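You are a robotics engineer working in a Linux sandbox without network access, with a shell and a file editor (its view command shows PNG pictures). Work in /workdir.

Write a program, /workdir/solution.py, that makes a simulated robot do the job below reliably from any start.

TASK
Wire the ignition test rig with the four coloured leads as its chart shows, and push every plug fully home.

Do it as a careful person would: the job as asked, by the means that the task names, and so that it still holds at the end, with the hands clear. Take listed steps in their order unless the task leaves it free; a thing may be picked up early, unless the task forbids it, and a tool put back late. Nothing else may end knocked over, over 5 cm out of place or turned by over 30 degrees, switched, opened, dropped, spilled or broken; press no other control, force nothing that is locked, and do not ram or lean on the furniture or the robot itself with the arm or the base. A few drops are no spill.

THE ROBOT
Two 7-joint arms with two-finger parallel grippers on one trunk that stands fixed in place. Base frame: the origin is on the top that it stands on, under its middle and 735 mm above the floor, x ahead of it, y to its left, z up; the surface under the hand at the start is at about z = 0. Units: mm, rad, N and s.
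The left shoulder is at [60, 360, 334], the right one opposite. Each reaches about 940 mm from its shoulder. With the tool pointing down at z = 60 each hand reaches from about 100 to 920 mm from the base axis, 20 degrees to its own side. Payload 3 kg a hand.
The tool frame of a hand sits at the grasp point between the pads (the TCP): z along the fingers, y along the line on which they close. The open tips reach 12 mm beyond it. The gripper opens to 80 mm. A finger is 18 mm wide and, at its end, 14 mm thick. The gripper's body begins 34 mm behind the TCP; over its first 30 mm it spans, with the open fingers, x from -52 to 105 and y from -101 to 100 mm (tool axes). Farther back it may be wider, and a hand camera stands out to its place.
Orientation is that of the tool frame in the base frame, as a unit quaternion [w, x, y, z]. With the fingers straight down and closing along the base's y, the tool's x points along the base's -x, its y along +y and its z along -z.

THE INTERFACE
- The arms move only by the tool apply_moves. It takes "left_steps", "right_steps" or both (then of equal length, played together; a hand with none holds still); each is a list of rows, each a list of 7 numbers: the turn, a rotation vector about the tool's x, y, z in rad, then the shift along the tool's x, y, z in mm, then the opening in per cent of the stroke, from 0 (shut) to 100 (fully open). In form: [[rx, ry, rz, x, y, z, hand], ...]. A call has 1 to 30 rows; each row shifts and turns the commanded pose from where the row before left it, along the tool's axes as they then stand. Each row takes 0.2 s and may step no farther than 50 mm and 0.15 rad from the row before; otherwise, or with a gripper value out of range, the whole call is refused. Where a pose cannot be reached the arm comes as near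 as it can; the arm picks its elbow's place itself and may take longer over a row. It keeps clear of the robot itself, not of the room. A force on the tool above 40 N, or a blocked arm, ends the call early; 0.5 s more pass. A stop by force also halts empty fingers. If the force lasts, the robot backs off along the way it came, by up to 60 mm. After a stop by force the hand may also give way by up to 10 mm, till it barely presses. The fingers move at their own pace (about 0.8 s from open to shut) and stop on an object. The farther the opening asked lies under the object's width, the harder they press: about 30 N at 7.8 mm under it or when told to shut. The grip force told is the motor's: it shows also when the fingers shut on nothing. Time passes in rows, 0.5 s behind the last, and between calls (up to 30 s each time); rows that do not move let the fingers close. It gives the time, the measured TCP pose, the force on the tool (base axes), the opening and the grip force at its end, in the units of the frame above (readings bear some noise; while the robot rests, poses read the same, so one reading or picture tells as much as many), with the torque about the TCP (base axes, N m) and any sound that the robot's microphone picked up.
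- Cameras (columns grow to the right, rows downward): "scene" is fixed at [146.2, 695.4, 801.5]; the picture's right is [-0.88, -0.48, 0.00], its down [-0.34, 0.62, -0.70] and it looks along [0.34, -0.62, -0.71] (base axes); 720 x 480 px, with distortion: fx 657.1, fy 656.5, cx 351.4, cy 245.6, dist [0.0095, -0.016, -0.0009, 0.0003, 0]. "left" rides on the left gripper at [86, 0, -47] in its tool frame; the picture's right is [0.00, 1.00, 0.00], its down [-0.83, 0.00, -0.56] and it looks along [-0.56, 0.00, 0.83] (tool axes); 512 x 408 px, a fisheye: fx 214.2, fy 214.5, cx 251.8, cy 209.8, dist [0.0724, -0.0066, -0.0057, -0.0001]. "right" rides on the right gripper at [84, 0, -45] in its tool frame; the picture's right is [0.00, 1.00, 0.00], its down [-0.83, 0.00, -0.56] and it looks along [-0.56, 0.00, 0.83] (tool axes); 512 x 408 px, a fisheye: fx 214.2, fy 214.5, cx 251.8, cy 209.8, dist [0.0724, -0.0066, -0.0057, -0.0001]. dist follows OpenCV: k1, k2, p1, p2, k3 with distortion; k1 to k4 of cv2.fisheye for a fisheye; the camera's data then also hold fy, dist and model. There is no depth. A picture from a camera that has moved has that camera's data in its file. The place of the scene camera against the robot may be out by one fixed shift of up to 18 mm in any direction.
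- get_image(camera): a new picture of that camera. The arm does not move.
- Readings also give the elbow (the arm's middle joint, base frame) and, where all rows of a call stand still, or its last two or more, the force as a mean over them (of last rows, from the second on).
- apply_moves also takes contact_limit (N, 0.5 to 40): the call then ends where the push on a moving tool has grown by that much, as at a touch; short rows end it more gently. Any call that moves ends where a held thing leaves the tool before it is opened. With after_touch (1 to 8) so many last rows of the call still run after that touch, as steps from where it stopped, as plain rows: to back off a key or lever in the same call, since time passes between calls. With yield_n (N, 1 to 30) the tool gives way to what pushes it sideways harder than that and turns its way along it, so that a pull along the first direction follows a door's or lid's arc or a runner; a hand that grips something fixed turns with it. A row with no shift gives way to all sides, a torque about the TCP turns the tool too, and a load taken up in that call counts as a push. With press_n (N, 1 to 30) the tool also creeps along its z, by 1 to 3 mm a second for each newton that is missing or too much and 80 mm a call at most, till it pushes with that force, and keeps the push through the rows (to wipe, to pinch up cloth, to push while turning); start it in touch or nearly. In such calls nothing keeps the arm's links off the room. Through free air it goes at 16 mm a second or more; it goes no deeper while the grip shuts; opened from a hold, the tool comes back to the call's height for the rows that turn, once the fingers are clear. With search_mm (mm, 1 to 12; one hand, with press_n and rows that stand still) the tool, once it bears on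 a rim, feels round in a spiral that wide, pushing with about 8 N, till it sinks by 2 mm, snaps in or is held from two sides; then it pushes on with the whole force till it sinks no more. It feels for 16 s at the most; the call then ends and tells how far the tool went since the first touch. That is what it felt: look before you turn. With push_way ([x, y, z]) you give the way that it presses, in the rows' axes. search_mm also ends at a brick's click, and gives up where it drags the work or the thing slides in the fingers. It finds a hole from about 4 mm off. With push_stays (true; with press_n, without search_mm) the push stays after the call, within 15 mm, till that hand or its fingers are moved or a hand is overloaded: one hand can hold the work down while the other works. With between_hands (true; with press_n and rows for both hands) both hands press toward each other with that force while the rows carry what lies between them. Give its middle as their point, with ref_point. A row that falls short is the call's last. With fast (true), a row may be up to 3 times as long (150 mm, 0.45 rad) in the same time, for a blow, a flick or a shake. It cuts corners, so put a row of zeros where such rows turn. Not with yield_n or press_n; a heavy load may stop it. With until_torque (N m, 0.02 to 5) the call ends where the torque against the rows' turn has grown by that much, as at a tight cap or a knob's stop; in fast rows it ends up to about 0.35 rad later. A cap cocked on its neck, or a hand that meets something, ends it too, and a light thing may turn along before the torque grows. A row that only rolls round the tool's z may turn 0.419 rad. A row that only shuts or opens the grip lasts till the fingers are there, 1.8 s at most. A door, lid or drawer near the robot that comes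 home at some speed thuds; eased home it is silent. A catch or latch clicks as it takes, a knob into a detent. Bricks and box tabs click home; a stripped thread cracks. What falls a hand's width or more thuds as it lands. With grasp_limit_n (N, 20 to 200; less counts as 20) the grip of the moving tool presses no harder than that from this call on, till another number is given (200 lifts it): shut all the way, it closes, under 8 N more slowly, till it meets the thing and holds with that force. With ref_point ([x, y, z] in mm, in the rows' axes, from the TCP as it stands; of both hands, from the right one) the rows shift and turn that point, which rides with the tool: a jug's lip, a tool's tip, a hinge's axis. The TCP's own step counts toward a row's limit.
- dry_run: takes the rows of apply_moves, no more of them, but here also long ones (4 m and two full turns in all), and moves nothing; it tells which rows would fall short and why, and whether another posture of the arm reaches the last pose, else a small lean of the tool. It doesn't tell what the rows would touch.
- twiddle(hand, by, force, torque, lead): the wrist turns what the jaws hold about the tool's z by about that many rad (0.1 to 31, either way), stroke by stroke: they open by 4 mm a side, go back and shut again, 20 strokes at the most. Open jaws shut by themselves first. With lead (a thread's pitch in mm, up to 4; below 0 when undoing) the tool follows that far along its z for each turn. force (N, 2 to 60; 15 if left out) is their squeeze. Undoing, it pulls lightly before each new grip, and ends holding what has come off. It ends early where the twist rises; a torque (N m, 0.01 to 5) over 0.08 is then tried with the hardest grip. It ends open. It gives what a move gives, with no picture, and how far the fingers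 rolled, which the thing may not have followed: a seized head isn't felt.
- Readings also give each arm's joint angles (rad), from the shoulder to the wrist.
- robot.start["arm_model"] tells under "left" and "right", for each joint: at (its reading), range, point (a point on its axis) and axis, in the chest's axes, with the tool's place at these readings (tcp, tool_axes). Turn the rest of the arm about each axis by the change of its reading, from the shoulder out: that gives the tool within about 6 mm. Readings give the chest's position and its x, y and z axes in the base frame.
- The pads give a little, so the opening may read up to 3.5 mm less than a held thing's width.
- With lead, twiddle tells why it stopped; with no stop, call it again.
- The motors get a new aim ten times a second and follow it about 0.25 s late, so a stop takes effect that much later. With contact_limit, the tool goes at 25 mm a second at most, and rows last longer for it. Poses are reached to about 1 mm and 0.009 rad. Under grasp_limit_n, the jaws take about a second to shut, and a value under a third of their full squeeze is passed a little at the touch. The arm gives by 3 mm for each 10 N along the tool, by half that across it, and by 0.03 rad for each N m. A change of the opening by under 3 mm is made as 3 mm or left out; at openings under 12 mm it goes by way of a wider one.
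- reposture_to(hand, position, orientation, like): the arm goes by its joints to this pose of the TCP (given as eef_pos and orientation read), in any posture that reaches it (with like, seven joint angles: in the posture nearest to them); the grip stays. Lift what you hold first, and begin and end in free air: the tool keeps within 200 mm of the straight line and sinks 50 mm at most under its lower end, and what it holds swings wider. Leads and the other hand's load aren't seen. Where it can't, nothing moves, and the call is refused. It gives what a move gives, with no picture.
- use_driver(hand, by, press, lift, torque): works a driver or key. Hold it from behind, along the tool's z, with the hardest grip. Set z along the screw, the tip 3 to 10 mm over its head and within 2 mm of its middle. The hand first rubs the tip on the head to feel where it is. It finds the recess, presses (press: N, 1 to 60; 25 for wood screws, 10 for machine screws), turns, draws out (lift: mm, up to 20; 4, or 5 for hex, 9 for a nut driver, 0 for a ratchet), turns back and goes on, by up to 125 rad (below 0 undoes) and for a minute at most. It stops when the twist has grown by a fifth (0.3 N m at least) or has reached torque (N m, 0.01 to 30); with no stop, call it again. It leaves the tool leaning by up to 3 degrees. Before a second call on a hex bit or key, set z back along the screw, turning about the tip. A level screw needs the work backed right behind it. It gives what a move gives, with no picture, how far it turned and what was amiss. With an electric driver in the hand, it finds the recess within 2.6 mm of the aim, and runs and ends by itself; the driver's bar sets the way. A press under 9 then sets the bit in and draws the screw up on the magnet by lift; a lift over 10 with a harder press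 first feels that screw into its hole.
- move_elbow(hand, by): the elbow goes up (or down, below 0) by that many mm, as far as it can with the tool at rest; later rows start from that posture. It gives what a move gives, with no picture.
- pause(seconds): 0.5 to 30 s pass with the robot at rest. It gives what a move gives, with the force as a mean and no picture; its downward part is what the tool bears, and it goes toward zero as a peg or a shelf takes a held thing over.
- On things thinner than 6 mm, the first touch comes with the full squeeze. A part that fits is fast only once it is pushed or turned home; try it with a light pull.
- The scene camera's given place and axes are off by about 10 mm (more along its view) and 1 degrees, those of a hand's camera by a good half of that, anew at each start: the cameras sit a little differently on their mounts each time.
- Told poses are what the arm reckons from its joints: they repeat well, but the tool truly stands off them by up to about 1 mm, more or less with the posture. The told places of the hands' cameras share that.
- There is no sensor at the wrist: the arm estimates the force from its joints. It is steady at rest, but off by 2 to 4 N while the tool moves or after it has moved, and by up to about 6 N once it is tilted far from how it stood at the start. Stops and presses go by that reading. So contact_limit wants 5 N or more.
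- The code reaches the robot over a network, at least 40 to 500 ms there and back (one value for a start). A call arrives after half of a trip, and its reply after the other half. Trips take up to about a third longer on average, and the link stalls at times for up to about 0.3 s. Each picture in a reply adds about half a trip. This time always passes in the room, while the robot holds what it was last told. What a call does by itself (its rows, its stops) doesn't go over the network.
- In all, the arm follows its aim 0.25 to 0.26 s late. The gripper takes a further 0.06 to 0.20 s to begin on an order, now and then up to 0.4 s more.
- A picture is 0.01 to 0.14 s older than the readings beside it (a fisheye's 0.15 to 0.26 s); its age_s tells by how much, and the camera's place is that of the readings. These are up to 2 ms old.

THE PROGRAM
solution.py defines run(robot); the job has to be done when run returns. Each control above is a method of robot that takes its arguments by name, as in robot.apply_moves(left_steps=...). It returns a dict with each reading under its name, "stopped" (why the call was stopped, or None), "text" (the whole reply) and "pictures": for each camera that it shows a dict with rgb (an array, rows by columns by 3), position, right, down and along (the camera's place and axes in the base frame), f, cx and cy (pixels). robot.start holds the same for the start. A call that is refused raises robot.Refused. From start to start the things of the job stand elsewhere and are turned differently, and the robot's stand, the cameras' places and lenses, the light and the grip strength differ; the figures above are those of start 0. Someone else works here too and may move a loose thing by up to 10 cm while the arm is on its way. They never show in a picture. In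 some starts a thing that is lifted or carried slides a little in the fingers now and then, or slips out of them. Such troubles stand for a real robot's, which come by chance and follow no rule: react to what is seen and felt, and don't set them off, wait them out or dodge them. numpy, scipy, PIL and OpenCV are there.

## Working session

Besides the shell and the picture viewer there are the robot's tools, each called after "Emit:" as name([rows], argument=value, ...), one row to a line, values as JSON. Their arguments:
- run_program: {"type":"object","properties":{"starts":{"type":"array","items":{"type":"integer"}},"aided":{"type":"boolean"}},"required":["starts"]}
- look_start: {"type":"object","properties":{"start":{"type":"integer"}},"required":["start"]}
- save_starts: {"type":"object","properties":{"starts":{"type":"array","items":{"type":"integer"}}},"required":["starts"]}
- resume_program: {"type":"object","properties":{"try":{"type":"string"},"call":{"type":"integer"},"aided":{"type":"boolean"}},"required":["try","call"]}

Start 0 reads:
time_s: 0.0
left_eef_pos: [581.6, 368.5, 307.5]
left_orientation: [0.001, 0.003, 1.0, 0.002]
left_contact_force: [0.0, 0.0, 0.0]
left_moment: [0.0, 0.0, 0.0]
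left_grip_width: 80.0
left_finger_force: 0.1
left_joint angles: [-0.021, -0.052, 0.005, 2.197, -0.003, 0.993, -0.019]
left_elbow: [125.9, 361.1, 653.9]
right_eef_pos: [597.1, -212.4, 238.6]
right_orientation: [0.0, -0.001, 1.0, 0.0]
right_contact_force: [0.0, 0.0, 0.0]
right_moment: [0.0, 0.0, 0.0]
right_grip_width: 80.0
right_finger_force: 0.0
right_joint angles: [0.168, 0.138, 0.101, 2.15, -0.019, 0.853, 0.281]
right_elbow: [182.0, -331.0, 635.8]
chest position: [0.0, 0.0, 333.9]
chest axes: [[1.0, 0.0, 0.0], [0.0, 1.0, 0.0], [0.0, 0.0, 1.0]]
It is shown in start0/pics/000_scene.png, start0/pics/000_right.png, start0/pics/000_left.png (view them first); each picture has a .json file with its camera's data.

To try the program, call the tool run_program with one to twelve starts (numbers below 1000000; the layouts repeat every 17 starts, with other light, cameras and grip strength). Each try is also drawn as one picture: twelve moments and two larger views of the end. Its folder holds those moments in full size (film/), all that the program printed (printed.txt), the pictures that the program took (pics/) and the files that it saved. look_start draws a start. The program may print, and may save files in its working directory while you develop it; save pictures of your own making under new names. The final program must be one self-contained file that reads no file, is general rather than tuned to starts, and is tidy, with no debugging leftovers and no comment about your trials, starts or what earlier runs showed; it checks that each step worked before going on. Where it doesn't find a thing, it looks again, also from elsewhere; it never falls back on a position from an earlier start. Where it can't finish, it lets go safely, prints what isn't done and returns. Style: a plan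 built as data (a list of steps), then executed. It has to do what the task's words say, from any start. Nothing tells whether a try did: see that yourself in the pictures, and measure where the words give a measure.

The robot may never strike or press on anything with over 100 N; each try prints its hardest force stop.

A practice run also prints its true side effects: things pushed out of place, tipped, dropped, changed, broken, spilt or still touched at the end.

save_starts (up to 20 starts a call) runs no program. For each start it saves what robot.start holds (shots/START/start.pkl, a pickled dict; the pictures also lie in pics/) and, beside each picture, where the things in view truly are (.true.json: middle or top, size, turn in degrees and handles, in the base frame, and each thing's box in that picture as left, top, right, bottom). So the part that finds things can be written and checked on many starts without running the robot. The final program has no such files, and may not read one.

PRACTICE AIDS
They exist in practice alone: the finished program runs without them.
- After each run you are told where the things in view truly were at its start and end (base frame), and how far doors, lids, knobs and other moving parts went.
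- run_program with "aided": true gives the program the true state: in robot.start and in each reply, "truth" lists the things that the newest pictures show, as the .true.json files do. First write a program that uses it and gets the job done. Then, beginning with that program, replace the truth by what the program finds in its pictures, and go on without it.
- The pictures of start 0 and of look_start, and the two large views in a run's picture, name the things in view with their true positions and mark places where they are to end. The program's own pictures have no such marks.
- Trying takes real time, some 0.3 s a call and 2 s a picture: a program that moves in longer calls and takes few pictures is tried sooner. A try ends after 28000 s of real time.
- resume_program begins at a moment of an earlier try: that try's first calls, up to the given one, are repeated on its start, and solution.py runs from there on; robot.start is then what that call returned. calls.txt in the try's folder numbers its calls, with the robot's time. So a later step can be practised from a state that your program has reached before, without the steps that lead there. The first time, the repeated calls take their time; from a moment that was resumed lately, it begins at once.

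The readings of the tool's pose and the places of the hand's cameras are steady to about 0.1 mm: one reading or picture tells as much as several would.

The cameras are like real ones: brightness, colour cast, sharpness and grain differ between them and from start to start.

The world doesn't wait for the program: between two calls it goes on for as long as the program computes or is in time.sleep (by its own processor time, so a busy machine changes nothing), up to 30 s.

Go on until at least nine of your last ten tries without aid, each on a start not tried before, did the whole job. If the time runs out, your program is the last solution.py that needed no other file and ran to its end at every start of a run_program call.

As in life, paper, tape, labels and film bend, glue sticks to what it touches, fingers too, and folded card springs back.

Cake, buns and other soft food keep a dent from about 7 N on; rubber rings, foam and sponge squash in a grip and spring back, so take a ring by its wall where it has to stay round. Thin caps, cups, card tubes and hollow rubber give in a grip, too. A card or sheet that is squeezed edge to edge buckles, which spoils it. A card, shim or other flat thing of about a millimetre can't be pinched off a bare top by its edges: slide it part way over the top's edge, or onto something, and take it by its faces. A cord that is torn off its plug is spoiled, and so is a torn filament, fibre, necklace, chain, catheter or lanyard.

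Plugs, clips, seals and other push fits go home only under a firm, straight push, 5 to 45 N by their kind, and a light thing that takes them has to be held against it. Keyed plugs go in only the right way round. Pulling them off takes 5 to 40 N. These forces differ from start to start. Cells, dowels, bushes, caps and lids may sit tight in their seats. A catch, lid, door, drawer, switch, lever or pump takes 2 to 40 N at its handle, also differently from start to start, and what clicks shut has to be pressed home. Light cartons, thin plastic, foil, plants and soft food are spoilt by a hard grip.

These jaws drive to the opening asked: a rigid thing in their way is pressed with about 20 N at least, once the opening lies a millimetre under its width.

```bash
cd /workdir; ls -laR . | head -50; nproc; free -g; python3 -c "import cv2, numpy, scipy; print(cv2.__version__, numpy.__version__, scipy.__version__)"; for f in start0/pics/*.json; do echo $f; cat $f; echo; done
```

```text
.:
total 16
drwxr-xr-x  4 agent agent 4096 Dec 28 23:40 .
drwxr-xr-x 22 root  root  4096 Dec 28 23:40 ..
drwxr-xr-x  2 agent agent 4096 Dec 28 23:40 pics
drwxr-xr-x  3 agent agent 4096 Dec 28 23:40 start0

./pics:
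total 8
drwxr-xr-x 2 agent agent 4096 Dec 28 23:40 .
drwxr-xr-x 4 agent agent 4096 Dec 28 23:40 ..

./start0:
total 12
drwxr-xr-x 3 agent agent 4096 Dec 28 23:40 .
drwxr-xr-x 4 agent agent 4096 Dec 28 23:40 ..
drwxr-xr-x 2 agent agent 4096 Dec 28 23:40 pics

./start0/pics:
total 1004
drwxr-xr-x 2 agent agent   4096 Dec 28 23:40 .
drwxr-xr-x 3 agent agent   4096 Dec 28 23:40 ..
-rw-r--r-- 1 agent agent    270 Jan  1  1970 000_left.json
-rw-r--r-- 1 agent agent 249159 Jan  1  1970 000_left.png
-rw-r--r-- 1 agent agent    271 Jan  1  1970 000_right.json
-rw-r--r-- 1 agent agent 250048 Jan  1  1970 000_right.png
-rw-r--r-- 1 agent agent    273 Jan  1  1970 000_scene.json
-rw-r--r-- 1 agent agent 500100 Jan  1  1970 000_scene.png
2
               total        used        free      shared  buff/cache   available
Mem:               3           0           3           0           0           3
Swap:              0           0           0
4.12.0 2.3.5 1.16.1
start0/pics/000_left.json
{"position": [495.4, 369.8, 354.6], "right": [0.0058, 1.0, 0.0043], "down": [0.8254, -0.0072, 0.5645], "along": [0.5645, 0.0002, -0.8254], "f": 214.2, "cx": 251.8, "cy": 209.8, "fy": 214.5, "dist": [0.0724, -0.0066, -0.0057, -0.0001], "model": "fisheye", "age_s": 0.169}
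start0/pics/000_right.json
{"position": [512.6, -212.7, 283.7], "right": [-0.0018, 1.0, 0.0008], "down": [0.8265, 0.0011, 0.5629], "along": [0.5629, 0.0016, -0.8265], "f": 214.2, "cx": 251.8, "cy": 209.8, "fy": 214.5, "dist": [0.0724, -0.0066, -0.0057, -0.0001], "model": "fisheye", "age_s": 0.258}
start0/pics/000_scene.json
{"position": [146.2, 695.4, 801.5], "right": [-0.8769, -0.4807, 0.0], "down": [-0.3416, 0.6231, -0.7036], "along": [0.3382, -0.617, -0.7106], "f": 657.1, "cx": 351.4, "cy": 245.6, "fy": 656.5, "dist": [0.0095, -0.016, -0.0009, 0.0003, 0], "model": "radial", "age_s": 0.041}
```

View /workdir/start0/pics/000_scene.png

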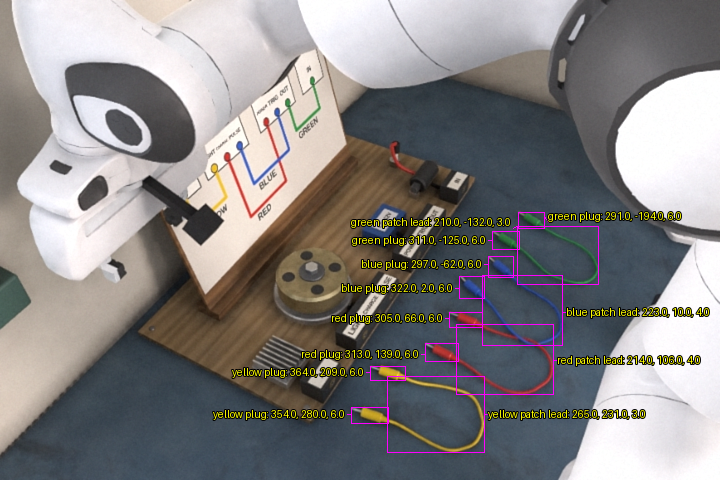

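View /workdir/start0/pics/000_right.png

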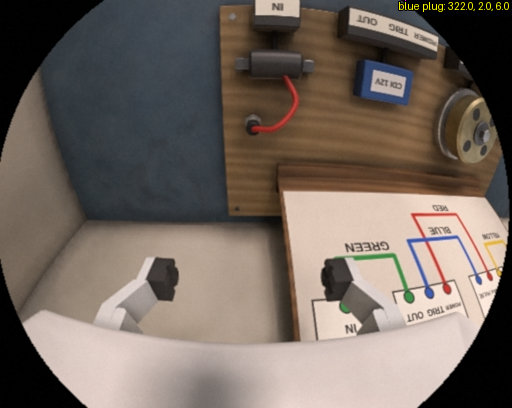

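View /workdir/start0/pics/000_left.png

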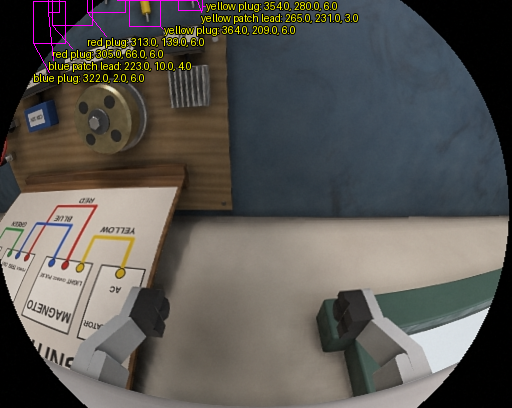

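Emit:
save_starts(starts=[0,1,2,3,4,5,6,7,8,9,10,11,12,13,14,15,16])

```text
shots/0: start.pkl, pics/000_scene.true.json, pics/000_right.true.json, pics/000_left.true.json
shots/1: start.pkl, pics/000_scene.true.json, pics/000_right.true.json, pics/000_left.true.json
shots/2: start.pkl, pics/000_scene.true.json, pics/000_right.true.json, pics/000_left.true.json
shots/3: start.pkl, pics/000_scene.true.json, pics/000_right.true.json, pics/000_left.true.json
shots/4: start.pkl, pics/000_scene.true.json, pics/000_right.true.json, pics/000_left.true.json
shots/5: start.pkl, pics/000_scene.true.json, pics/000_right.true.json, pics/000_left.true.json
shots/6: start.pkl, pics/000_scene.true.json, pics/000_right.true.json, pics/000_left.true.json
shots/7: start.pkl, pics/000_scene.true.json, pics/000_right.true.json, pics/000_left.true.json
shots/8: start.pkl, pics/000_scene.true.json, pics/000_right.true.json, pics/000_left.true.json
shots/9: start.pkl, pics/000_scene.true.json, pics/000_right.true.json, pics/000_left.true.json
shots/10: start.pkl, pics/000_scene.true.json, pics/000_right.true.json, pics/000_left.true.json
shots/11: start.pkl, pics/000_scene.true.json, pics/000_right.true.json, pics/000_left.true.json
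shots/12: start.pkl, pics/000_scene.true.json, pics/000_right.true.json, pics/000_left.true.json
shots/13: start.pkl, pics/000_scene.true.json, pics/000_right.true.json, pics/000_left.true.json
shots/14: start.pkl, pics/000_scene.true.json, pics/000_right.true.json, pics/000_left.true.json
shots/15: start.pkl, pics/000_scene.true.json, pics/000_right.true.json, pics/000_left.true.json
shots/16: start.pkl, pics/000_scene.true.json, pics/000_right.true.json, pics/000_left.true.json
```

```bash
cd /workdir; ls shots/0 shots/0/pics; cat shots/0/pics/000_scene.true.json; echo; python3 -c "
import pickle
d=pickle.load(open('shots/0/start.pkl','rb'))
for k,v in d.items():
    if k=='pictures':
        for c,p in v.items():
            print(c,{a:(b.shape if hasattr(b,'shape') else b) for a,b in p.items()})
    else: print(k,repr(v))
"
python3 -c "
from PIL import Image
for n,(a,b) in enumerate([(0,6),(6,12),(12,17)]):
    W=Image.new('RGB',(720*2,480*3))
    for i in range(a,b):
        W.paste(Image.open(f'shots/{i}/pics/000_scene.png'),(720*((i-a)%2),480*((i-a)//2)))
    W.save(f'pics/m{n}.png')
"
```

```text
shots/0:
pics
start.pkl

shots/0/pics:
000_left.json
000_left.png
000_left.true.json
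000_right.json
000_right.png
000_right.true.json
000_scene.json
000_scene.png
000_scene.true.json
{"time_s": 0.0, "things": [{"name": "yellow patch lead", "centre": [265.0, 231.0, 3.0], "corners": [[340.0, 205.0, 6.0], [329.0, 277.0, 6.0], [220.0, 256.0, 2.0], [236.0, 189.0, 2.0]], "top_z": 6.0, "box": [387, 376, 484, 452]}, {"name": "yellow plug", "centre": [354.0, 280.0, 6.0], "size": [12.0, 12.0, 52.0], "yaw": -82.0, "tilt": 90, "foot_top_z": [0.0, 12.0], "box": [351, 407, 388, 423]}, {"name": "yellow plug", "centre": [364.0, 209.0, 6.0], "size": [12.0, 12.0, 52.0], "yaw": -82.0, "tilt": 90, "foot_top_z": [0.0, 12.0], "box": [370, 366, 405, 380]}, {"name": "red patch lead", "centre": [214.0, 106.0, 4.0], "corners": [[288.0, 141.0, 6.0], [181.0, 142.0, 3.0], [171.0, 76.0, 8.0], [280.0, 66.0, 6.0]], "top_z": 9.0, "box": [456, 324, 553, 394]}, {"name": "red plug", "centre": [313.0, 139.0, 6.0], "size": [12.0, 12.0, 52.0], "yaw": -94.0, "tilt": 90, "foot_top_z": [0.0, 12.0], "box": [425, 343, 458, 361]}, {"name": "red plug", "centre": [305.0, 66.0, 6.0], "size": [12.0, 12.0, 52.0], "yaw": -89.0, "tilt": 90, "foot_top_z": [0.0, 12.0], "box": [449, 312, 482, 327]}, {"name": "blue patch lead", "centre": [223.0, 10.0, 4.0], "corners": [[299.0, 12.0, 6.0], [201.0, 60.0, 3.0], [177.0, -2.0, 2.0], [274.0, -52.0, 6.0]], "top_z": 7.0, "box": [482, 275, 562, 345]}, {"name": "blue plug", "centre": [322.0, 2.0, 6.0], "size": [12.0, 12.0, 52.0], "yaw": -114.0, "tilt": 90, "foot_top_z": [-1.0, 13.0], "box": [459, 276, 484, 298]}, {"name": "blue plug", "centre": [297.0, -62.0, 6.0], "size": [12.0, 12.0, 52.0], "yaw": -115.0, "tilt": 90, "foot_top_z": [0.0, 12.0], "box": [488, 256, 513, 277]}, {"name": "green patch lead", "centre": [210.0, -132.0, 3.0], "corners": [[288.0, -118.0, 6.0],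 [176.0, -92.0, 2.0], [160.0, -143.0, 2.0], [267.0, -187.0, 6.0]], "top_z": 6.0, "box": [517, 226, 598, 284]}, {"name": "green plug", "centre": [311.0, -125.0, 6.0], "size": [12.0, 12.0, 52.0], "yaw": -107.0, "tilt": 90, "foot_top_z": [0.0, 12.0], "box": [492, 231, 519, 249]}, {"name": "green plug", "centre": [291.0, -194.0, 6.0], "size": [12.0, 12.0, 52.0], "yaw": -107.0, "tilt": 90, "foot_top_z": [0.0, 12.0], "box": [518, 212, 544, 228]}]}
stopped None
text 'time_s: 0.0\nleft_eef_pos: [581.6, 368.5, 307.5]\nleft_orientation: [0.001, 0.003, 1.0, 0.002]\nleft_contact_force: [0.0, 0.0, 0.0]\nleft_moment: [0.0, 0.0, 0.0]\nleft_grip_width: 80.0\nleft_finger_force: 0.1\nleft_joint angles: [-0.021, -0.052, 0.005, 2.197, -0.003, 0.993, -0.019]\nleft_elbow: [125.9, 361.1, 653.9]\nright_eef_pos: [597.1, -212.4, 238.6]\nright_orientation: [0.0, -0.001, 1.0, 0.0]\nright_contact_force: [0.0, 0.0, 0.0]\nright_moment: [0.0, 0.0, 0.0]\nright_grip_width: 80.0\nright_finger_force: 0.0\nright_joint angles: [0.168, 0.138, 0.101, 2.15, -0.019, 0.853, 0.281]\nright_elbow: [182.0, -331.0, 635.8]\nchest position: [0.0, 0.0, 333.9]\nchest axes: [[1.0, 0.0, 0.0], [0.0, 1.0, 0.0], [0.0, 0.0, 1.0]]'
time_s 0.0
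left_eef_pos [581.6, 368.5, 307.5]
left_orientation [0.001, 0.003, 1.0, 0.002]
left_contact_force [0.0, 0.0, 0.0]
left_moment [0.0, 0.0, 0.0]
left_grip_width 80.0
left_finger_force 0.1
left_joint angles [-0.021, -0.052, 0.005, 2.197, -0.003, 0.993, -0.019]
left_elbow [125.9, 361.1, 653.9]
right_eef_pos [597.1, -212.4, 238.6]
right_orientation [0.0, -0.001, 1.0, 0.0]
right_contact_force [0.0, 0.0, 0.0]
right_moment [0.0, 0.0, 0.0]
right_grip_width 80.0
right_finger_force 0.0
right_joint angles [0.168, 0.138, 0.101, 2.15, -0.019, 0.853, 0.281]
right_elbow [182.0, -331.0, 635.8]
chest position [0.0, 0.0, 333.9]
chest axes [[1.0, 0.0, 0.0], [0.0, 1.0, 0.0], [0.0, 0.0, 1.0]]
scene {'position': (3,), 'right': (3,), 'down': (3,), 'along': (3,), 'f': 657.1, 'cx': 351.4, 'cy': 245.6, 'fy': 656.5, 'dist': (5,), 'model': 'radial', 'age_s': 0.041, 'rgb': (480, 720, 3)}
right {'position': (3,), 'right': (3,), 'down': (3,), 'along': (3,), 'f': 214.2, 'cx': 251.8, 'cy': 209.8, 'fy': 214.5, 'dist': (4,), 'model': 'fisheye', 'age_s': 0.258, 'rgb': (408, 512, 3)}
left {'position': (3,), 'right': (3,), 'down': (3,), 'along': (3,), 'f': 214.2, 'cx': 251.8, 'cy': 209.8, 'fy': 214.5, 'dist': (4,), 'model': 'fisheye', 'age_s': 0.169, 'rgb': (408, 512, 3)}
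arm_model {'left': {'at': [-0.02077, -0.05149, 0.00524, 2.19754, -0.00367, 0.99362, -0.02007], 'range': [[-2.86234, 2.86234], [-1.72788, 1.72788], [-2.86234, 2.86234], [0.10472, 3.03687], [-2.86234, 2.86234], [-0.57596, 3.12414], [-3.64774, 2.07694]], 'point': [[60.0, 360.0, 0.0], [60.0, 360.0, 0.0], [43.7, 359.7, 315.6], [126.1, 360.9, 319.9], [493.2, 366.7, 180.2], [493.2, 366.7, 180.2], [581.4, 368.2, 73.4]], 'axis': [[0.0, 0.0, -1.0], [-0.0208, 0.9998, 0.0], [0.0515, 0.0011, -0.9987], [-0.0155, 0.9999, 0.0003], [-0.839, -0.0131, 0.544], [-0.0135, 0.9999, 0.0033], [-0.002, -0.0034, 1.0]], 'slides': [False, False, False, False, False, False, False], 'tcp': [581.6, 368.5, -26.6], 'tool_axes': [[-1.0, 0.0065, -0.0019], [0.0065, 1.0, 0.0034], [0.002, 0.0034, -1.0]]}, 'right': {'at': [0.16842, 0.13858, 0.1014, 2.14955, -0.01885, 0.85382, 0.2803], 'range': [[-2.86234, 2.86234], [-1.72788, 1.72788], [-2.86234, 2.86234], [0.10472, 3.03687], [-2.86234, 2.86234], [-0.57596, 3.12414], [-3.64774, 2.07694]], 'point': [[60.0, -360.0, 0.0], [60.0, -360.0, 0.0], [103.0, -352.7, 313.0], [181.8, -330.8, 301.7], [512.4, -236.9, 111.6], [512.4, -236.9, 111.6], [597.0, -212.5, 4.7]], 'axis': [[0.0, 0.0, 1.0], [-0.1676, 0.9859, 0.0], [0.1362, 0.0232, 0.9904], [-0.2656, 0.964, 0.014], [0.7244, 0.2092, -0.6568], [-0.2776, 0.9607, -0.0002], [0.0004, -0.0001, -1.0]], 'slides': [False, False, False, False, False, False, False], 'tcp': [597.1, -212.5, -95.3], 'tool_axes': [[-1.0, -0.001, -0.0004], [-0.001, 1.0, -0.0001], [0.0004, -0.0001, -1.0]]}}
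```

View /workdir/pics/m0.png

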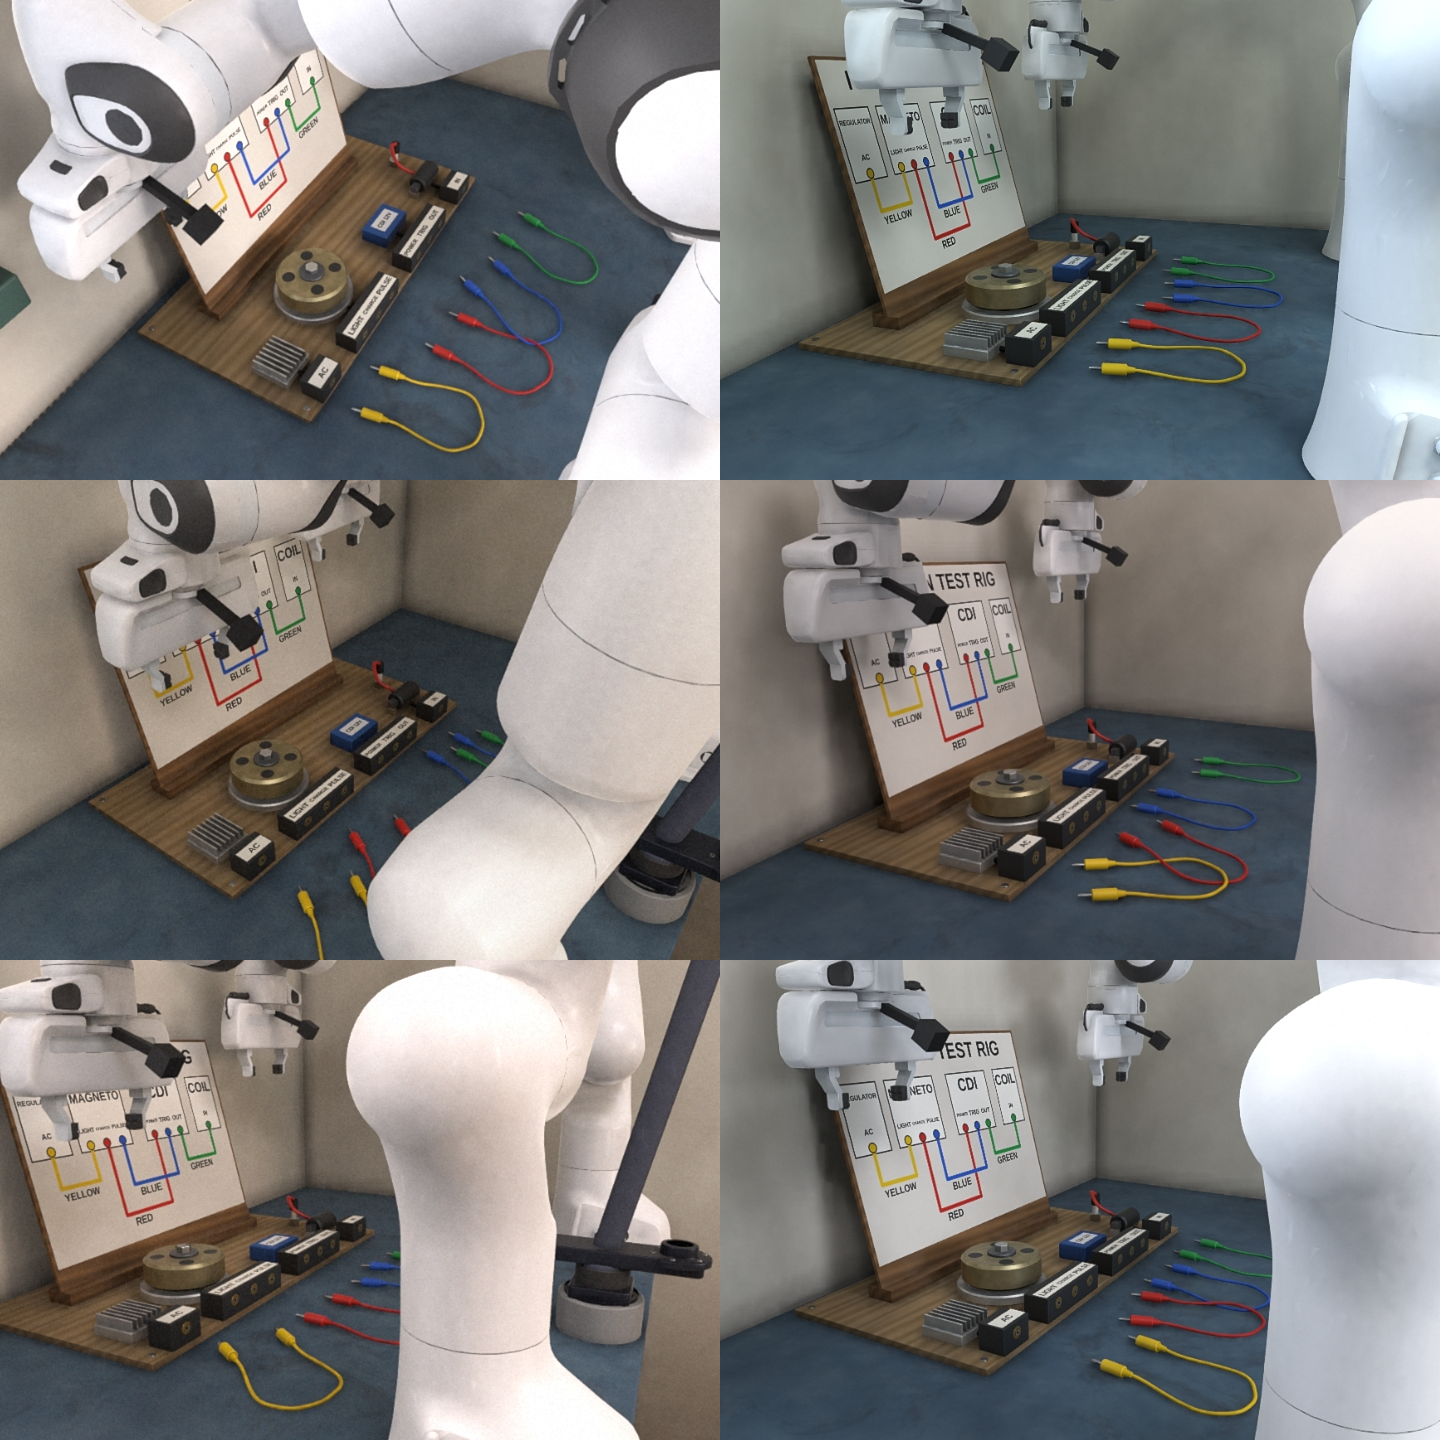

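View /workdir/pics/m1.png

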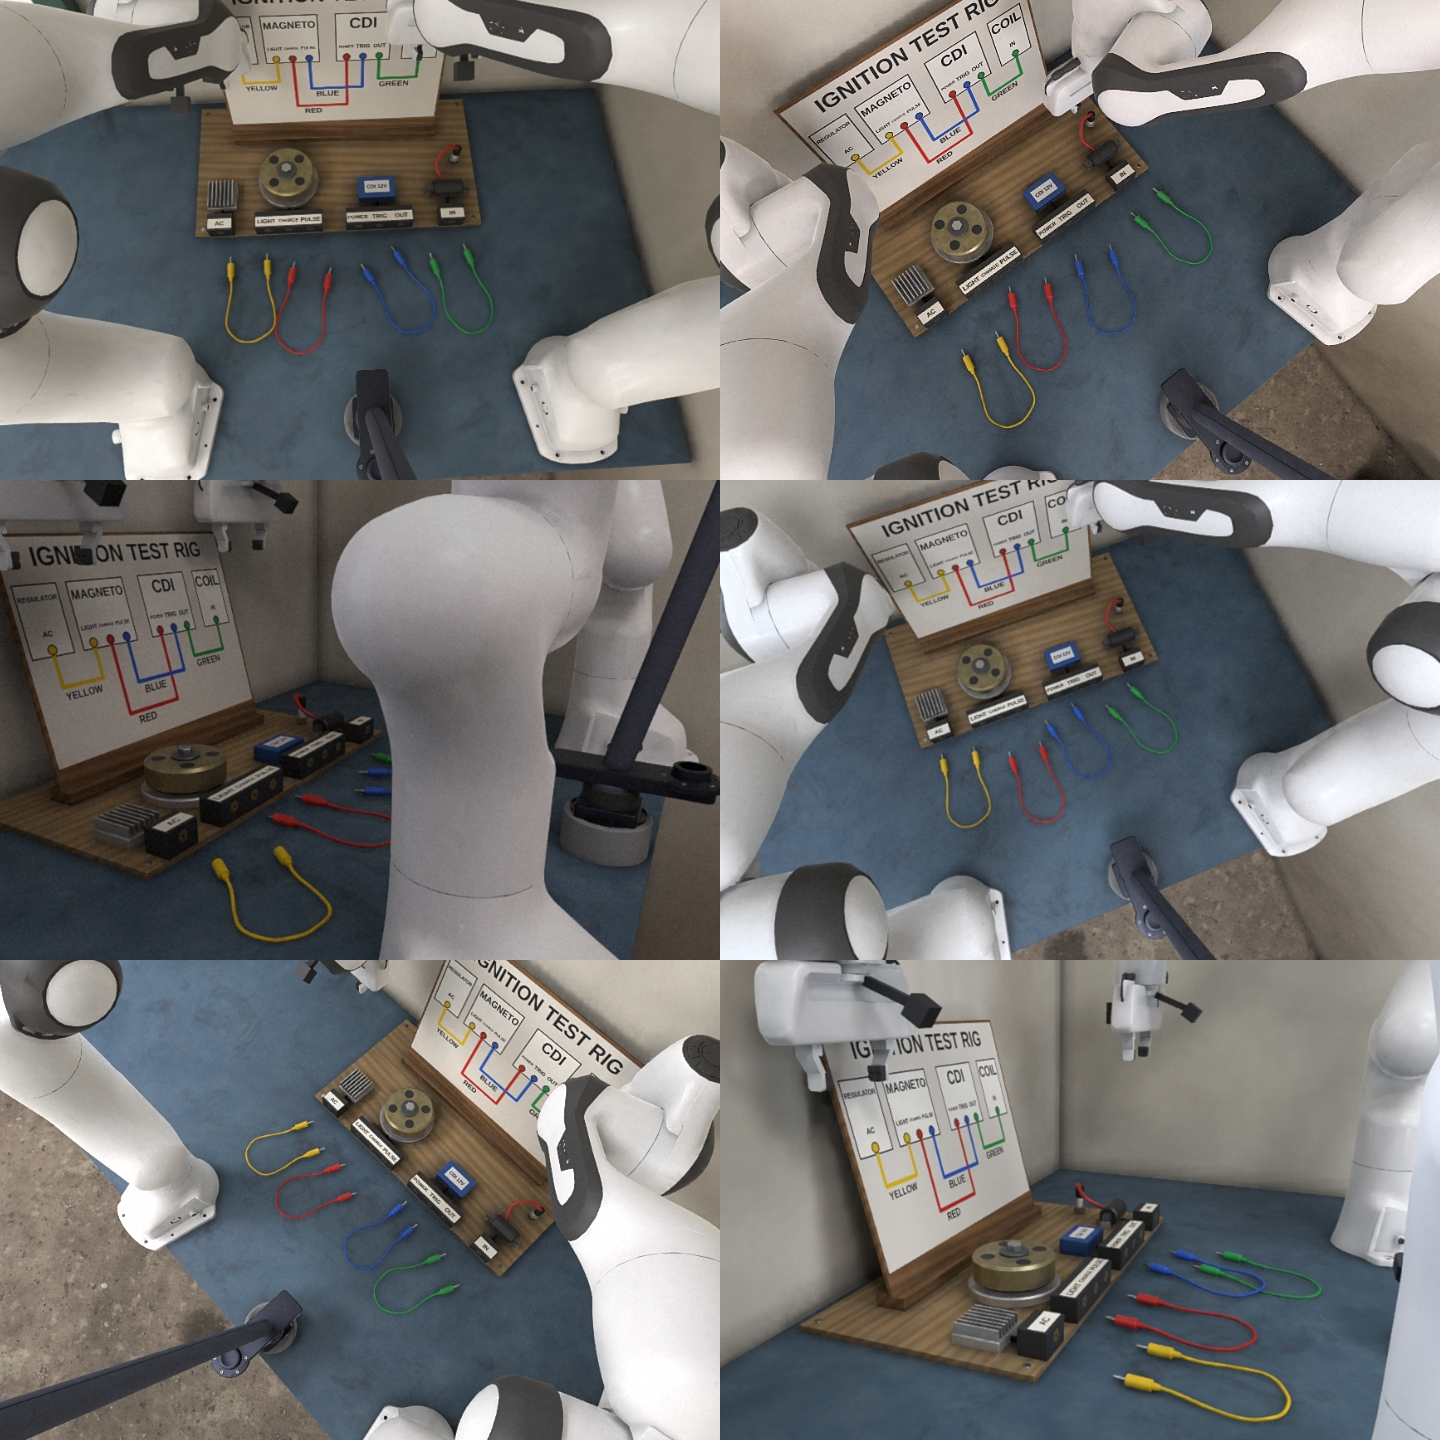

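View /workdir/pics/m2.png

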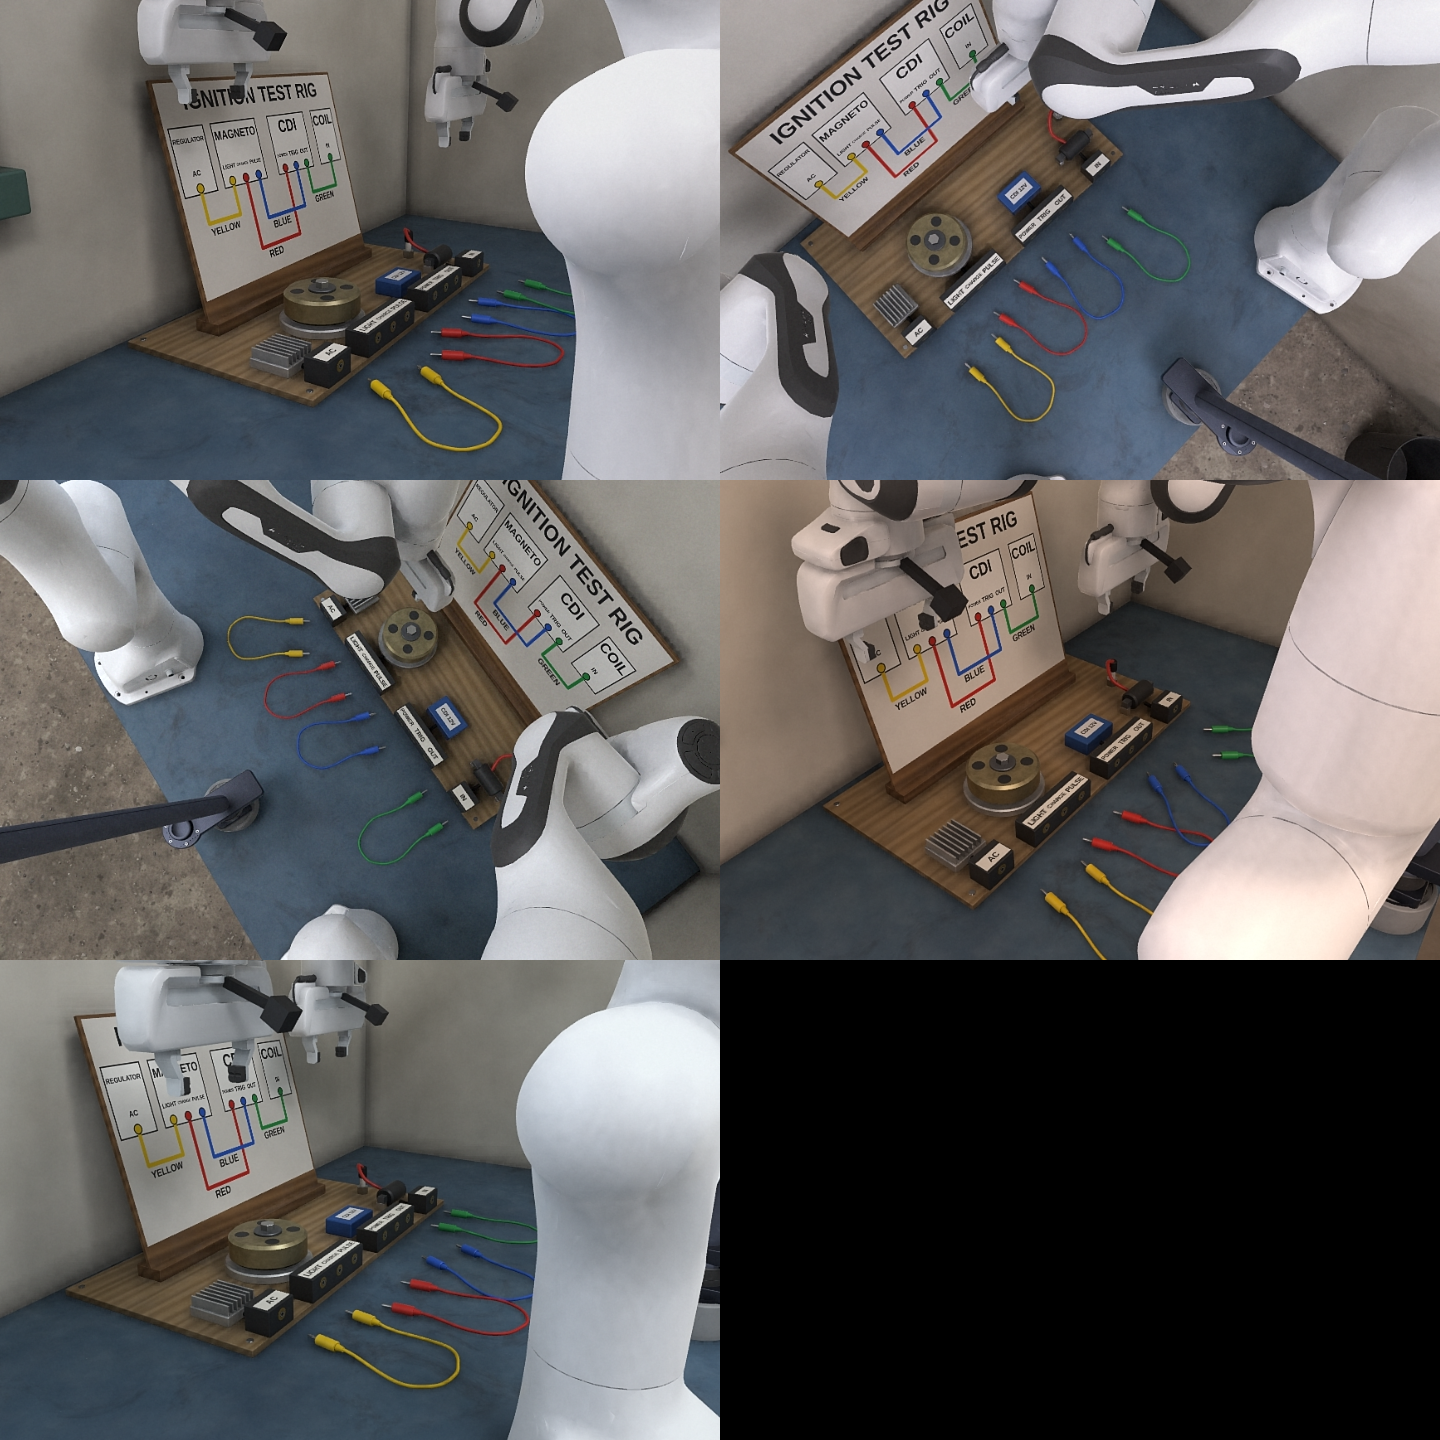

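```bash
cd /workdir; python3 -c "
import json,pickle
for i in range(17):
    d=pickle.load(open(f'shots/{i}/start.pkl','rb'))
    print(i,d['left_eef_pos'],d['left_orientation'],d['right_eef_pos'],d['right_orientation'],d['chest position'], d['arm_model']['left']['point'][0], d['arm_model']['right']['point'][0])
    t=json.load(open(f'shots/{i}/pics/000_scene.true.json'))
    print('   ',[(x['name'][0],[int(v) for v in x['centre']],int(x['yaw'])) for x in t['things'] if 'plug' in x['name']], set(x['name'] for x in t['things'] if 'plug' not in x['name'] and 'lead' not in x['name']))
    print('   ',[(c,p['f'],p['cx'],p['cy'],p['rgb'].shape,p['model']) for c,p in d['pictures'].items()])
"

```

```text
0 [581.6, 368.5, 307.5] [0.001, 0.003, 1.0, 0.002] [597.1, -212.4, 238.6] [0.0, -0.001, 1.0, 0.0] [0.0, 0.0, 333.9] [60.0, 360.0, 0.0] [60.0, -360.0, 0.0]
    [('y', [354, 280, 6], -82), ('y', [364, 209, 6], -82), ('r', [313, 139, 6], -94), ('r', [305, 66, 6], -89), ('b', [322, 2, 6], -114), ('b', [297, -62, 6], -115), ('g', [311, -125, 6], -107), ('g', [291, -194, 6], -107)] set()
    [('scene', 657.1, 351.4, 245.6, (480, 720, 3), 'radial'), ('right', 214.2, 251.8, 209.8, (408, 512, 3), 'fisheye'), ('left', 214.2, 251.8, 209.8, (408, 512, 3), 'fisheye')]
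1 [540.3, 288.5, 278.9] [0.0, -0.001, 1.0, -0.001] [571.7, -151.0, 284.7] [0.001, 0.0, 1.0, 0.0] [-0.1, 0.1, 334.0] [60.0, 360.0, 0.0] [60.0, -360.0, 0.0]
    [('y', [337, 265, 6], -77), ('y', [353, 195, 6], -77), ('r', [347, 123, 6], -91), ('r', [345, 51, 6], -91), ('b', [317, 2, 6], -79), ('b', [331, -68, 6], -79), ('g', [351, -132, 6], -91), ('g', [350, -204, 6], -91)] set()
    [('scene', 657.1, 351.4, 245.6, (480, 720, 3), 'radial'), ('right', 214.2, 251.8, 209.8, (408, 512, 3), 'fisheye'), ('left', 214.2, 251.8, 209.8, (408, 512, 3), 'fisheye')]
2 [507.3, 266.2, 290.4] [0.0, 0.0, 1.0, 0.0] [631.1, -164.6, 286.0] [0.0, 0.0, 1.0, 0.0] [0.0, -0.1, 334.0] [60.0, 360.0, 0.0] [60.0, -360.0, 0.0]
    [('y', [341, 278, 6], -121), ('y', [304, 216, 6], -121), ('r', [353, 151, 6], -120), ('r', [318, 88, 6], -120), ('b', [367, -84, 6], -99), ('b', [356, -155, 6], -98), ('g', [331, -119, 6], -96), ('g', [322, -191, 6], -97)] set()
    [('scene', 657.1, 351.4, 245.6, (480, 720, 3), 'radial'), ('right', 214.2, 251.8, 209.8, (408, 512, 3), 'fisheye'), ('left', 214.2, 251.8, 209.8, (408, 512, 3), 'fisheye')]
3 [630.4, 232.1, 239.2] [0.0, 0.0, 1.0, 0.0] [611.9, -259.0, 293.6] [0.0, 0.0, 1.0, 0.0] [0.1, 0.2, 334.0] [60.0, 360.0, 0.0] [60.0, -360.0, 0.0]
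    [('y', [332, 229, 6], -59), ('y', [369, 168, 6], -59), ('r', [358, 84, 6], -118), ('r', [322, 22, 6], -120), ('b', [374, -27, 6], -93), ('b', [370, -99, 6], -93), ('g', [335, -221, 6], -78), ('g', [350, -291, 6], -78)] set()
    [('scene', 657.1, 351.4, 245.6, (480, 720, 3), 'radial'), ('right', 214.2, 251.8, 209.8, (408, 512, 3), 'fisheye'), ('left', 214.2, 251.8, 209.8, (408, 512, 3), 'fisheye')]
4 [486.6, 301.6, 263.6] [0.0, 0.0, 1.0, 0.0] [611.0, -196.3, 300.8] [0.0, 0.0, 1.0, 0.0] [0.0, 0.1, 334.0] [60.0, 360.0, 0.0] [60.0, -360.0, 0.0]
    [('y', [369, 263, 6], -122), ('y', [330, 202, 6], -122), ('r', [325, 143, 6], -92), ('r', [322, 71, 6], -92), ('b', [315, -5, 6], -74), ('b', [333, -75, 6], -73), ('g', [320, -136, 6], -102), ('g', [307, -205, 6], -103)] set()
    [('scene', 657.1, 351.4, 245.6, (480, 720, 3), 'radial'), ('right', 214.2, 251.8, 209.8, (408, 512, 3), 'fisheye'), ('left', 214.2, 251.8, 209.8, (408, 512, 3), 'fisheye')]
5 [599.0, 238.5, 287.1] [0.0, 0.0, 1.0, 0.0] [565.4, -314.2, 270.4] [0.0, 0.0, 1.0, 0.0] [0.0, 0.0, 334.0] [60.0, 360.0, 0.0] [60.0, -360.0, 0.0]
    [('y', [307, 204, 6], -98), ('y', [296, 133, 6], -98), ('r', [327, 83, 6], -72), ('r', [344, 7, 6], -80), ('b', [349, -42, 6], -96), ('b', [345, -113, 6], -96), ('g', [356, -178, 6], -99), ('g', [345, -249, 6], -99)] set()
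    [('scene', 657.1, 351.4, 245.6, (480, 720, 3), 'radial'), ('right', 214.2, 251.8, 209.8, (408, 512, 3), 'fisheye'), ('left', 214.2, 251.8, 209.8, (408, 512, 3), 'fisheye')]
6 [542.5, 270.6, 263.3] [0.0, 0.001, 1.0, 0.0] [529.3, -140.3, 331.1] [-0.001, 0.001, 1.0, 0.0] [-0.1, 0.0, 334.0] [60.0, 360.0, 0.0] [60.0, -360.0, 0.0]
    [('y', [297, 258, 6], -88), ('y', [299, 186, 6], -88), ('r', [281, 138, 6], -103), ('r', [264, 68, 6], -103), ('b', [271, -11, 6], -61), ('b', [306, -75, 6], -61), ('g', [284, -144, 6], -76), ('g', [301, -214, 6], -76)] set()
    [('scene', 529.6, 351.4, 245.6, (480, 720, 3), 'radial'), ('right', 214.2, 251.8, 209.8, (408, 512, 3), 'fisheye'), ('left', 214.2, 251.8, 209.8, (408, 512, 3), 'fisheye')]
7 [589.2, 322.8, 242.9] [0.0, 0.001, 1.0, 0.0] [519.8, -176.8, 250.1] [0.001, 0.0, 1.0, 0.0] [-0.0, -0.1, 333.9] [60.0, 360.0, 0.0] [60.0, -360.0, 0.0]
    [('y', [320, 275, 6], -99), ('y', [308, 204, 6], -99), ('r', [367, 138, 6], -113), ('r', [338, 72, 6], -113), ('b', [338, -6, 6], -110), ('b', [314, -73, 6], -110), ('g', [339, -162, 6], -80), ('g', [352, -233, 6], -80)] set()
    [('scene', 530.9, 351.4, 245.6, (480, 720, 3), 'radial'), ('right', 214.2, 251.8, 209.8, (408, 512, 3), 'fisheye'), ('left', 214.2, 251.8, 209.8, (408, 512, 3), 'fisheye')]
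8 [550.7, 302.6, 334.6] [0.0, -0.002, 1.0, -0.001] [653.5, -163.5, 332.2] [0.0, 0.0, 1.0, 0.0] [0.0, 0.0, 333.9] [60.0, 360.0, 0.0] [60.0, -360.0, 0.0]
    [('y', [361, 278, 6], -126), ('y', [319, 220, 6], -126), ('r', [371, 143, 6], -89), ('r', [371, 71, 6], -89), ('b', [312, 1, 6], -66), ('b', [340, -66, 6], -66), ('g', [359, -130, 6], -108), ('g', [336, -198, 6], -109)] set()
    [('scene', 657.1, 351.4, 245.6, (480, 720, 3), 'radial'), ('right', 214.2, 251.8, 209.8, (408, 512, 3), 'fisheye'), ('left', 214.2, 251.8, 209.8, (408, 512, 3), 'fisheye')]
9 [569.3, 325.2, 292.9] [0.0, 0.0, 1.0, 0.0] [601.1, -197.9, 306.5] [0.0, 0.001, 1.0, 0.0] [0.2, 0.0, 334.0] [60.0, 360.0, 0.0] [60.0, -360.0, 0.0]
    [('y', [365, 295, 6], -98), ('y', [355, 223, 6], -98), ('r', [313, 151, 6], -91), ('r', [311, 79, 6], -91), ('b', [353, 44, 6], -77), ('b', [369, -27, 6], -77), ('g', [338, -102, 6], -66), ('g', [367, -168, 6], -66)] set()
    [('scene', 462.4, 351.4, 245.6, (480, 720, 3), 'radial'), ('right', 214.2, 251.8, 209.8, (408, 512, 3), 'fisheye'), ('left', 214.2, 251.8, 209.8, (408, 512, 3), 'fisheye')]
10 [557.1, 375.5, 260.4] [0.001, -0.001, 1.0, 0.0] [580.2, -183.5, 293.0] [0.0, 0.0, 1.0, 0.0] [0.1, -0.2, 334.0] [60.0, 360.0, 0.0] [60.0, -360.0, 0.0]
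    [('y', [348, 294, 6], -111), ('y', [322, 227, 6], -111), ('r', [331, 167, 6], -113), ('r', [303, 101, 6], -113), ('b', [367, 3, 6], -94), ('b', [346, -48, 6], -93), ('g', [346, -128, 6], -111), ('g', [319, -193, 6], -112)] set()
    [('scene', 485.2, 351.4, 245.6, (480, 720, 3), 'radial'), ('right', 214.2, 251.8, 209.8, (408, 512, 3), 'fisheye'), ('left', 214.2, 251.8, 209.8, (408, 512, 3), 'fisheye')]
11 [644.5, 194.5, 303.4] [0.0, 0.0, 1.0, 0.0] [483.7, -365.4, 301.0] [0.0, 0.0, 1.0, 0.0] [0.0, -0.0, 333.8] [60.0, 360.0, 0.0] [60.0, -360.0, 0.0]
    [('y', [318, 195, 6], -94), ('y', [312, 124, 6], -94), ('r', [367, 70, 6], -96), ('r', [359, -2, 6], -96), ('b', [371, -113, 6], -110), ('b', [346, -180, 6], -110), ('g', [300, -136, 6], -110), ('g', [276, -204, 6], -110)] set()
    [('scene', 657.1, 351.4, 245.6, (480, 720, 3), 'radial'), ('right', 214.2, 251.8, 209.8, (408, 512, 3), 'fisheye'), ('left', 214.2, 251.8, 209.8, (408, 512, 3), 'fisheye')]
12 [630.8, 130.1, 338.3] [-0.001, -0.001, 1.0, 0.0] [498.0, -353.3, 238.6] [0.0, 0.0, 1.0, 0.0] [-0.1, -0.0, 334.1] [60.0, 360.0, 0.0] [60.0, -360.0, 0.0]
    [('y', [370, 160, 6], -120), ('y', [334, 98, 6], -120), ('r', [333, 36, 6], -66), ('r', [362, -30, 6], -66), ('b', [344, -100, 6], -80), ('b', [360, -170, 6], -76), ('g', [335, -223, 6], -98), ('g', [321, -292, 6], -102)] set()
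    [('scene', 657.1, 351.4, 245.6, (480, 720, 3), 'radial'), ('right', 214.2, 251.8, 209.8, (408, 512, 3), 'fisheye'), ('left', 214.2, 251.8, 209.8, (408, 512, 3), 'fisheye')]
13 [565.5, 391.6, 237.1] [0.0, 0.001, 1.0, 0.0] [525.3, -126.9, 342.0] [0.0, 0.0, 1.0, 0.0] [0.2, 0.1, 333.9] [60.0, 360.0, 0.0] [60.0, -360.0, 0.0]
    [('y', [308, 254, 6], -86), ('y', [313, 183, 6], -86), ('r', [342, 147, 6], -75), ('r', [360, 77, 6], -75), ('b', [353, 15, 6], -92), ('b', [351, -57, 6], -92), ('g', [302, -104, 6], -79), ('g', [315, -175, 6], -79)] set()
    [('scene', 559.6, 351.4, 245.6, (480, 720, 3), 'radial'), ('right', 214.2, 251.8, 209.8, (408, 512, 3), 'fisheye'), ('left', 214.2, 251.8, 209.8, (408, 512, 3), 'fisheye')]
14 [466.0, 136.0, 255.4] [0.0, 0.0, 1.0, 0.0] [507.0, -294.8, 243.1] [0.0, 0.0, 1.0, 0.0] [0.0, 0.1, 333.9] [60.0, 360.0, 0.0] [60.0, -360.0, 0.0]
    [('y', [313, 255, 6], -123), ('y', [273, 195, 6], -123), ('r', [315, 137, 6], -106), ('r', [296, 68, 6], -106), ('b', [315, 7, 6], -109), ('b', [292, -61, 6], -109), ('g', [311, -186, 6], -91), ('g', [310, -258, 6], -91)] set()
    [('scene', 515.4, 351.4, 245.6, (480, 720, 3), 'radial'), ('right', 214.2, 251.8, 209.8, (408, 512, 3), 'fisheye'), ('left', 214.2, 251.8, 209.8, (408, 512, 3), 'fisheye')]
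15 [563.1, 265.8, 322.0] [0.0, 0.0, 1.0, 0.0] [510.7, -139.1, 236.0] [0.0, 0.001, 1.0, 0.0] [0.0, 0.0, 334.0] [60.0, 360.0, 0.0] [60.0, -360.0, 0.0]
    [('y', [342, 260, 6], -101), ('y', [328, 189, 6], -101), ('r', [351, 142, 6], -75), ('r', [347, 70, 6], -77), ('b', [357, -18, 6], -124), ('b', [335, -66, 6], -120), ('g', [295, -150, 6], -51), ('g', [340, -206, 6], -51)] set()
    [('scene', 657.1, 351.4, 245.6, (480, 720, 3), 'radial'), ('right', 214.2, 251.8, 209.8, (408, 512, 3), 'fisheye'), ('left', 214.2, 251.8, 209.8, (408, 512, 3), 'fisheye')]
16 [481.8, 294.4, 301.0] [0.0, 0.0, 1.0, 0.0] [610.8, -163.9, 271.5] [0.0, 0.0, 1.0, 0.0] [0.1, 0.1, 333.9] [60.0, 360.0, 0.0] [60.0, -360.0, 0.0]
    [('y', [360, 270, 6], -98), ('y', [350, 199, 6], -98), ('r', [317, 157, 6], -85), ('r', [323, 85, 6], -85), ('b', [333, 6, 6], -114), ('b', [304, -60, 6], -114), ('g', [368, -131, 6], -86), ('g', [373, -202, 6], -86)] set()
    [('scene', 657.1, 351.4, 245.6, (480, 720, 3), 'radial'), ('right', 214.2, 251.8, 209.8, (408, 512, 3), 'fisheye'), ('left', 214.2, 251.8, 209.8, (408, 512, 3), 'fisheye')]
```

```bash
cd /workdir; python3 -c "
from PIL import Image
im=Image.open('shots/8/pics/000_scene.png').crop((60,200,420,480)).resize((1440,1120),Image.LANCZOS); im.save('pics/z.png')
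W=Image.new('RGB',(512*4,408*4))
for k,i in enumerate(range(1,9)):
    W.paste(Image.open(f'shots/{i}/pics/000_left.png'),(1024*(k%2),408*(k//2)))
    W.paste(Image.open(f'shots/{i}/pics/000_right.png'),(1024*(k%2)+512,408*(k//2)))
W.save('pics/m3.png')
"
```

```text
(no output)
```

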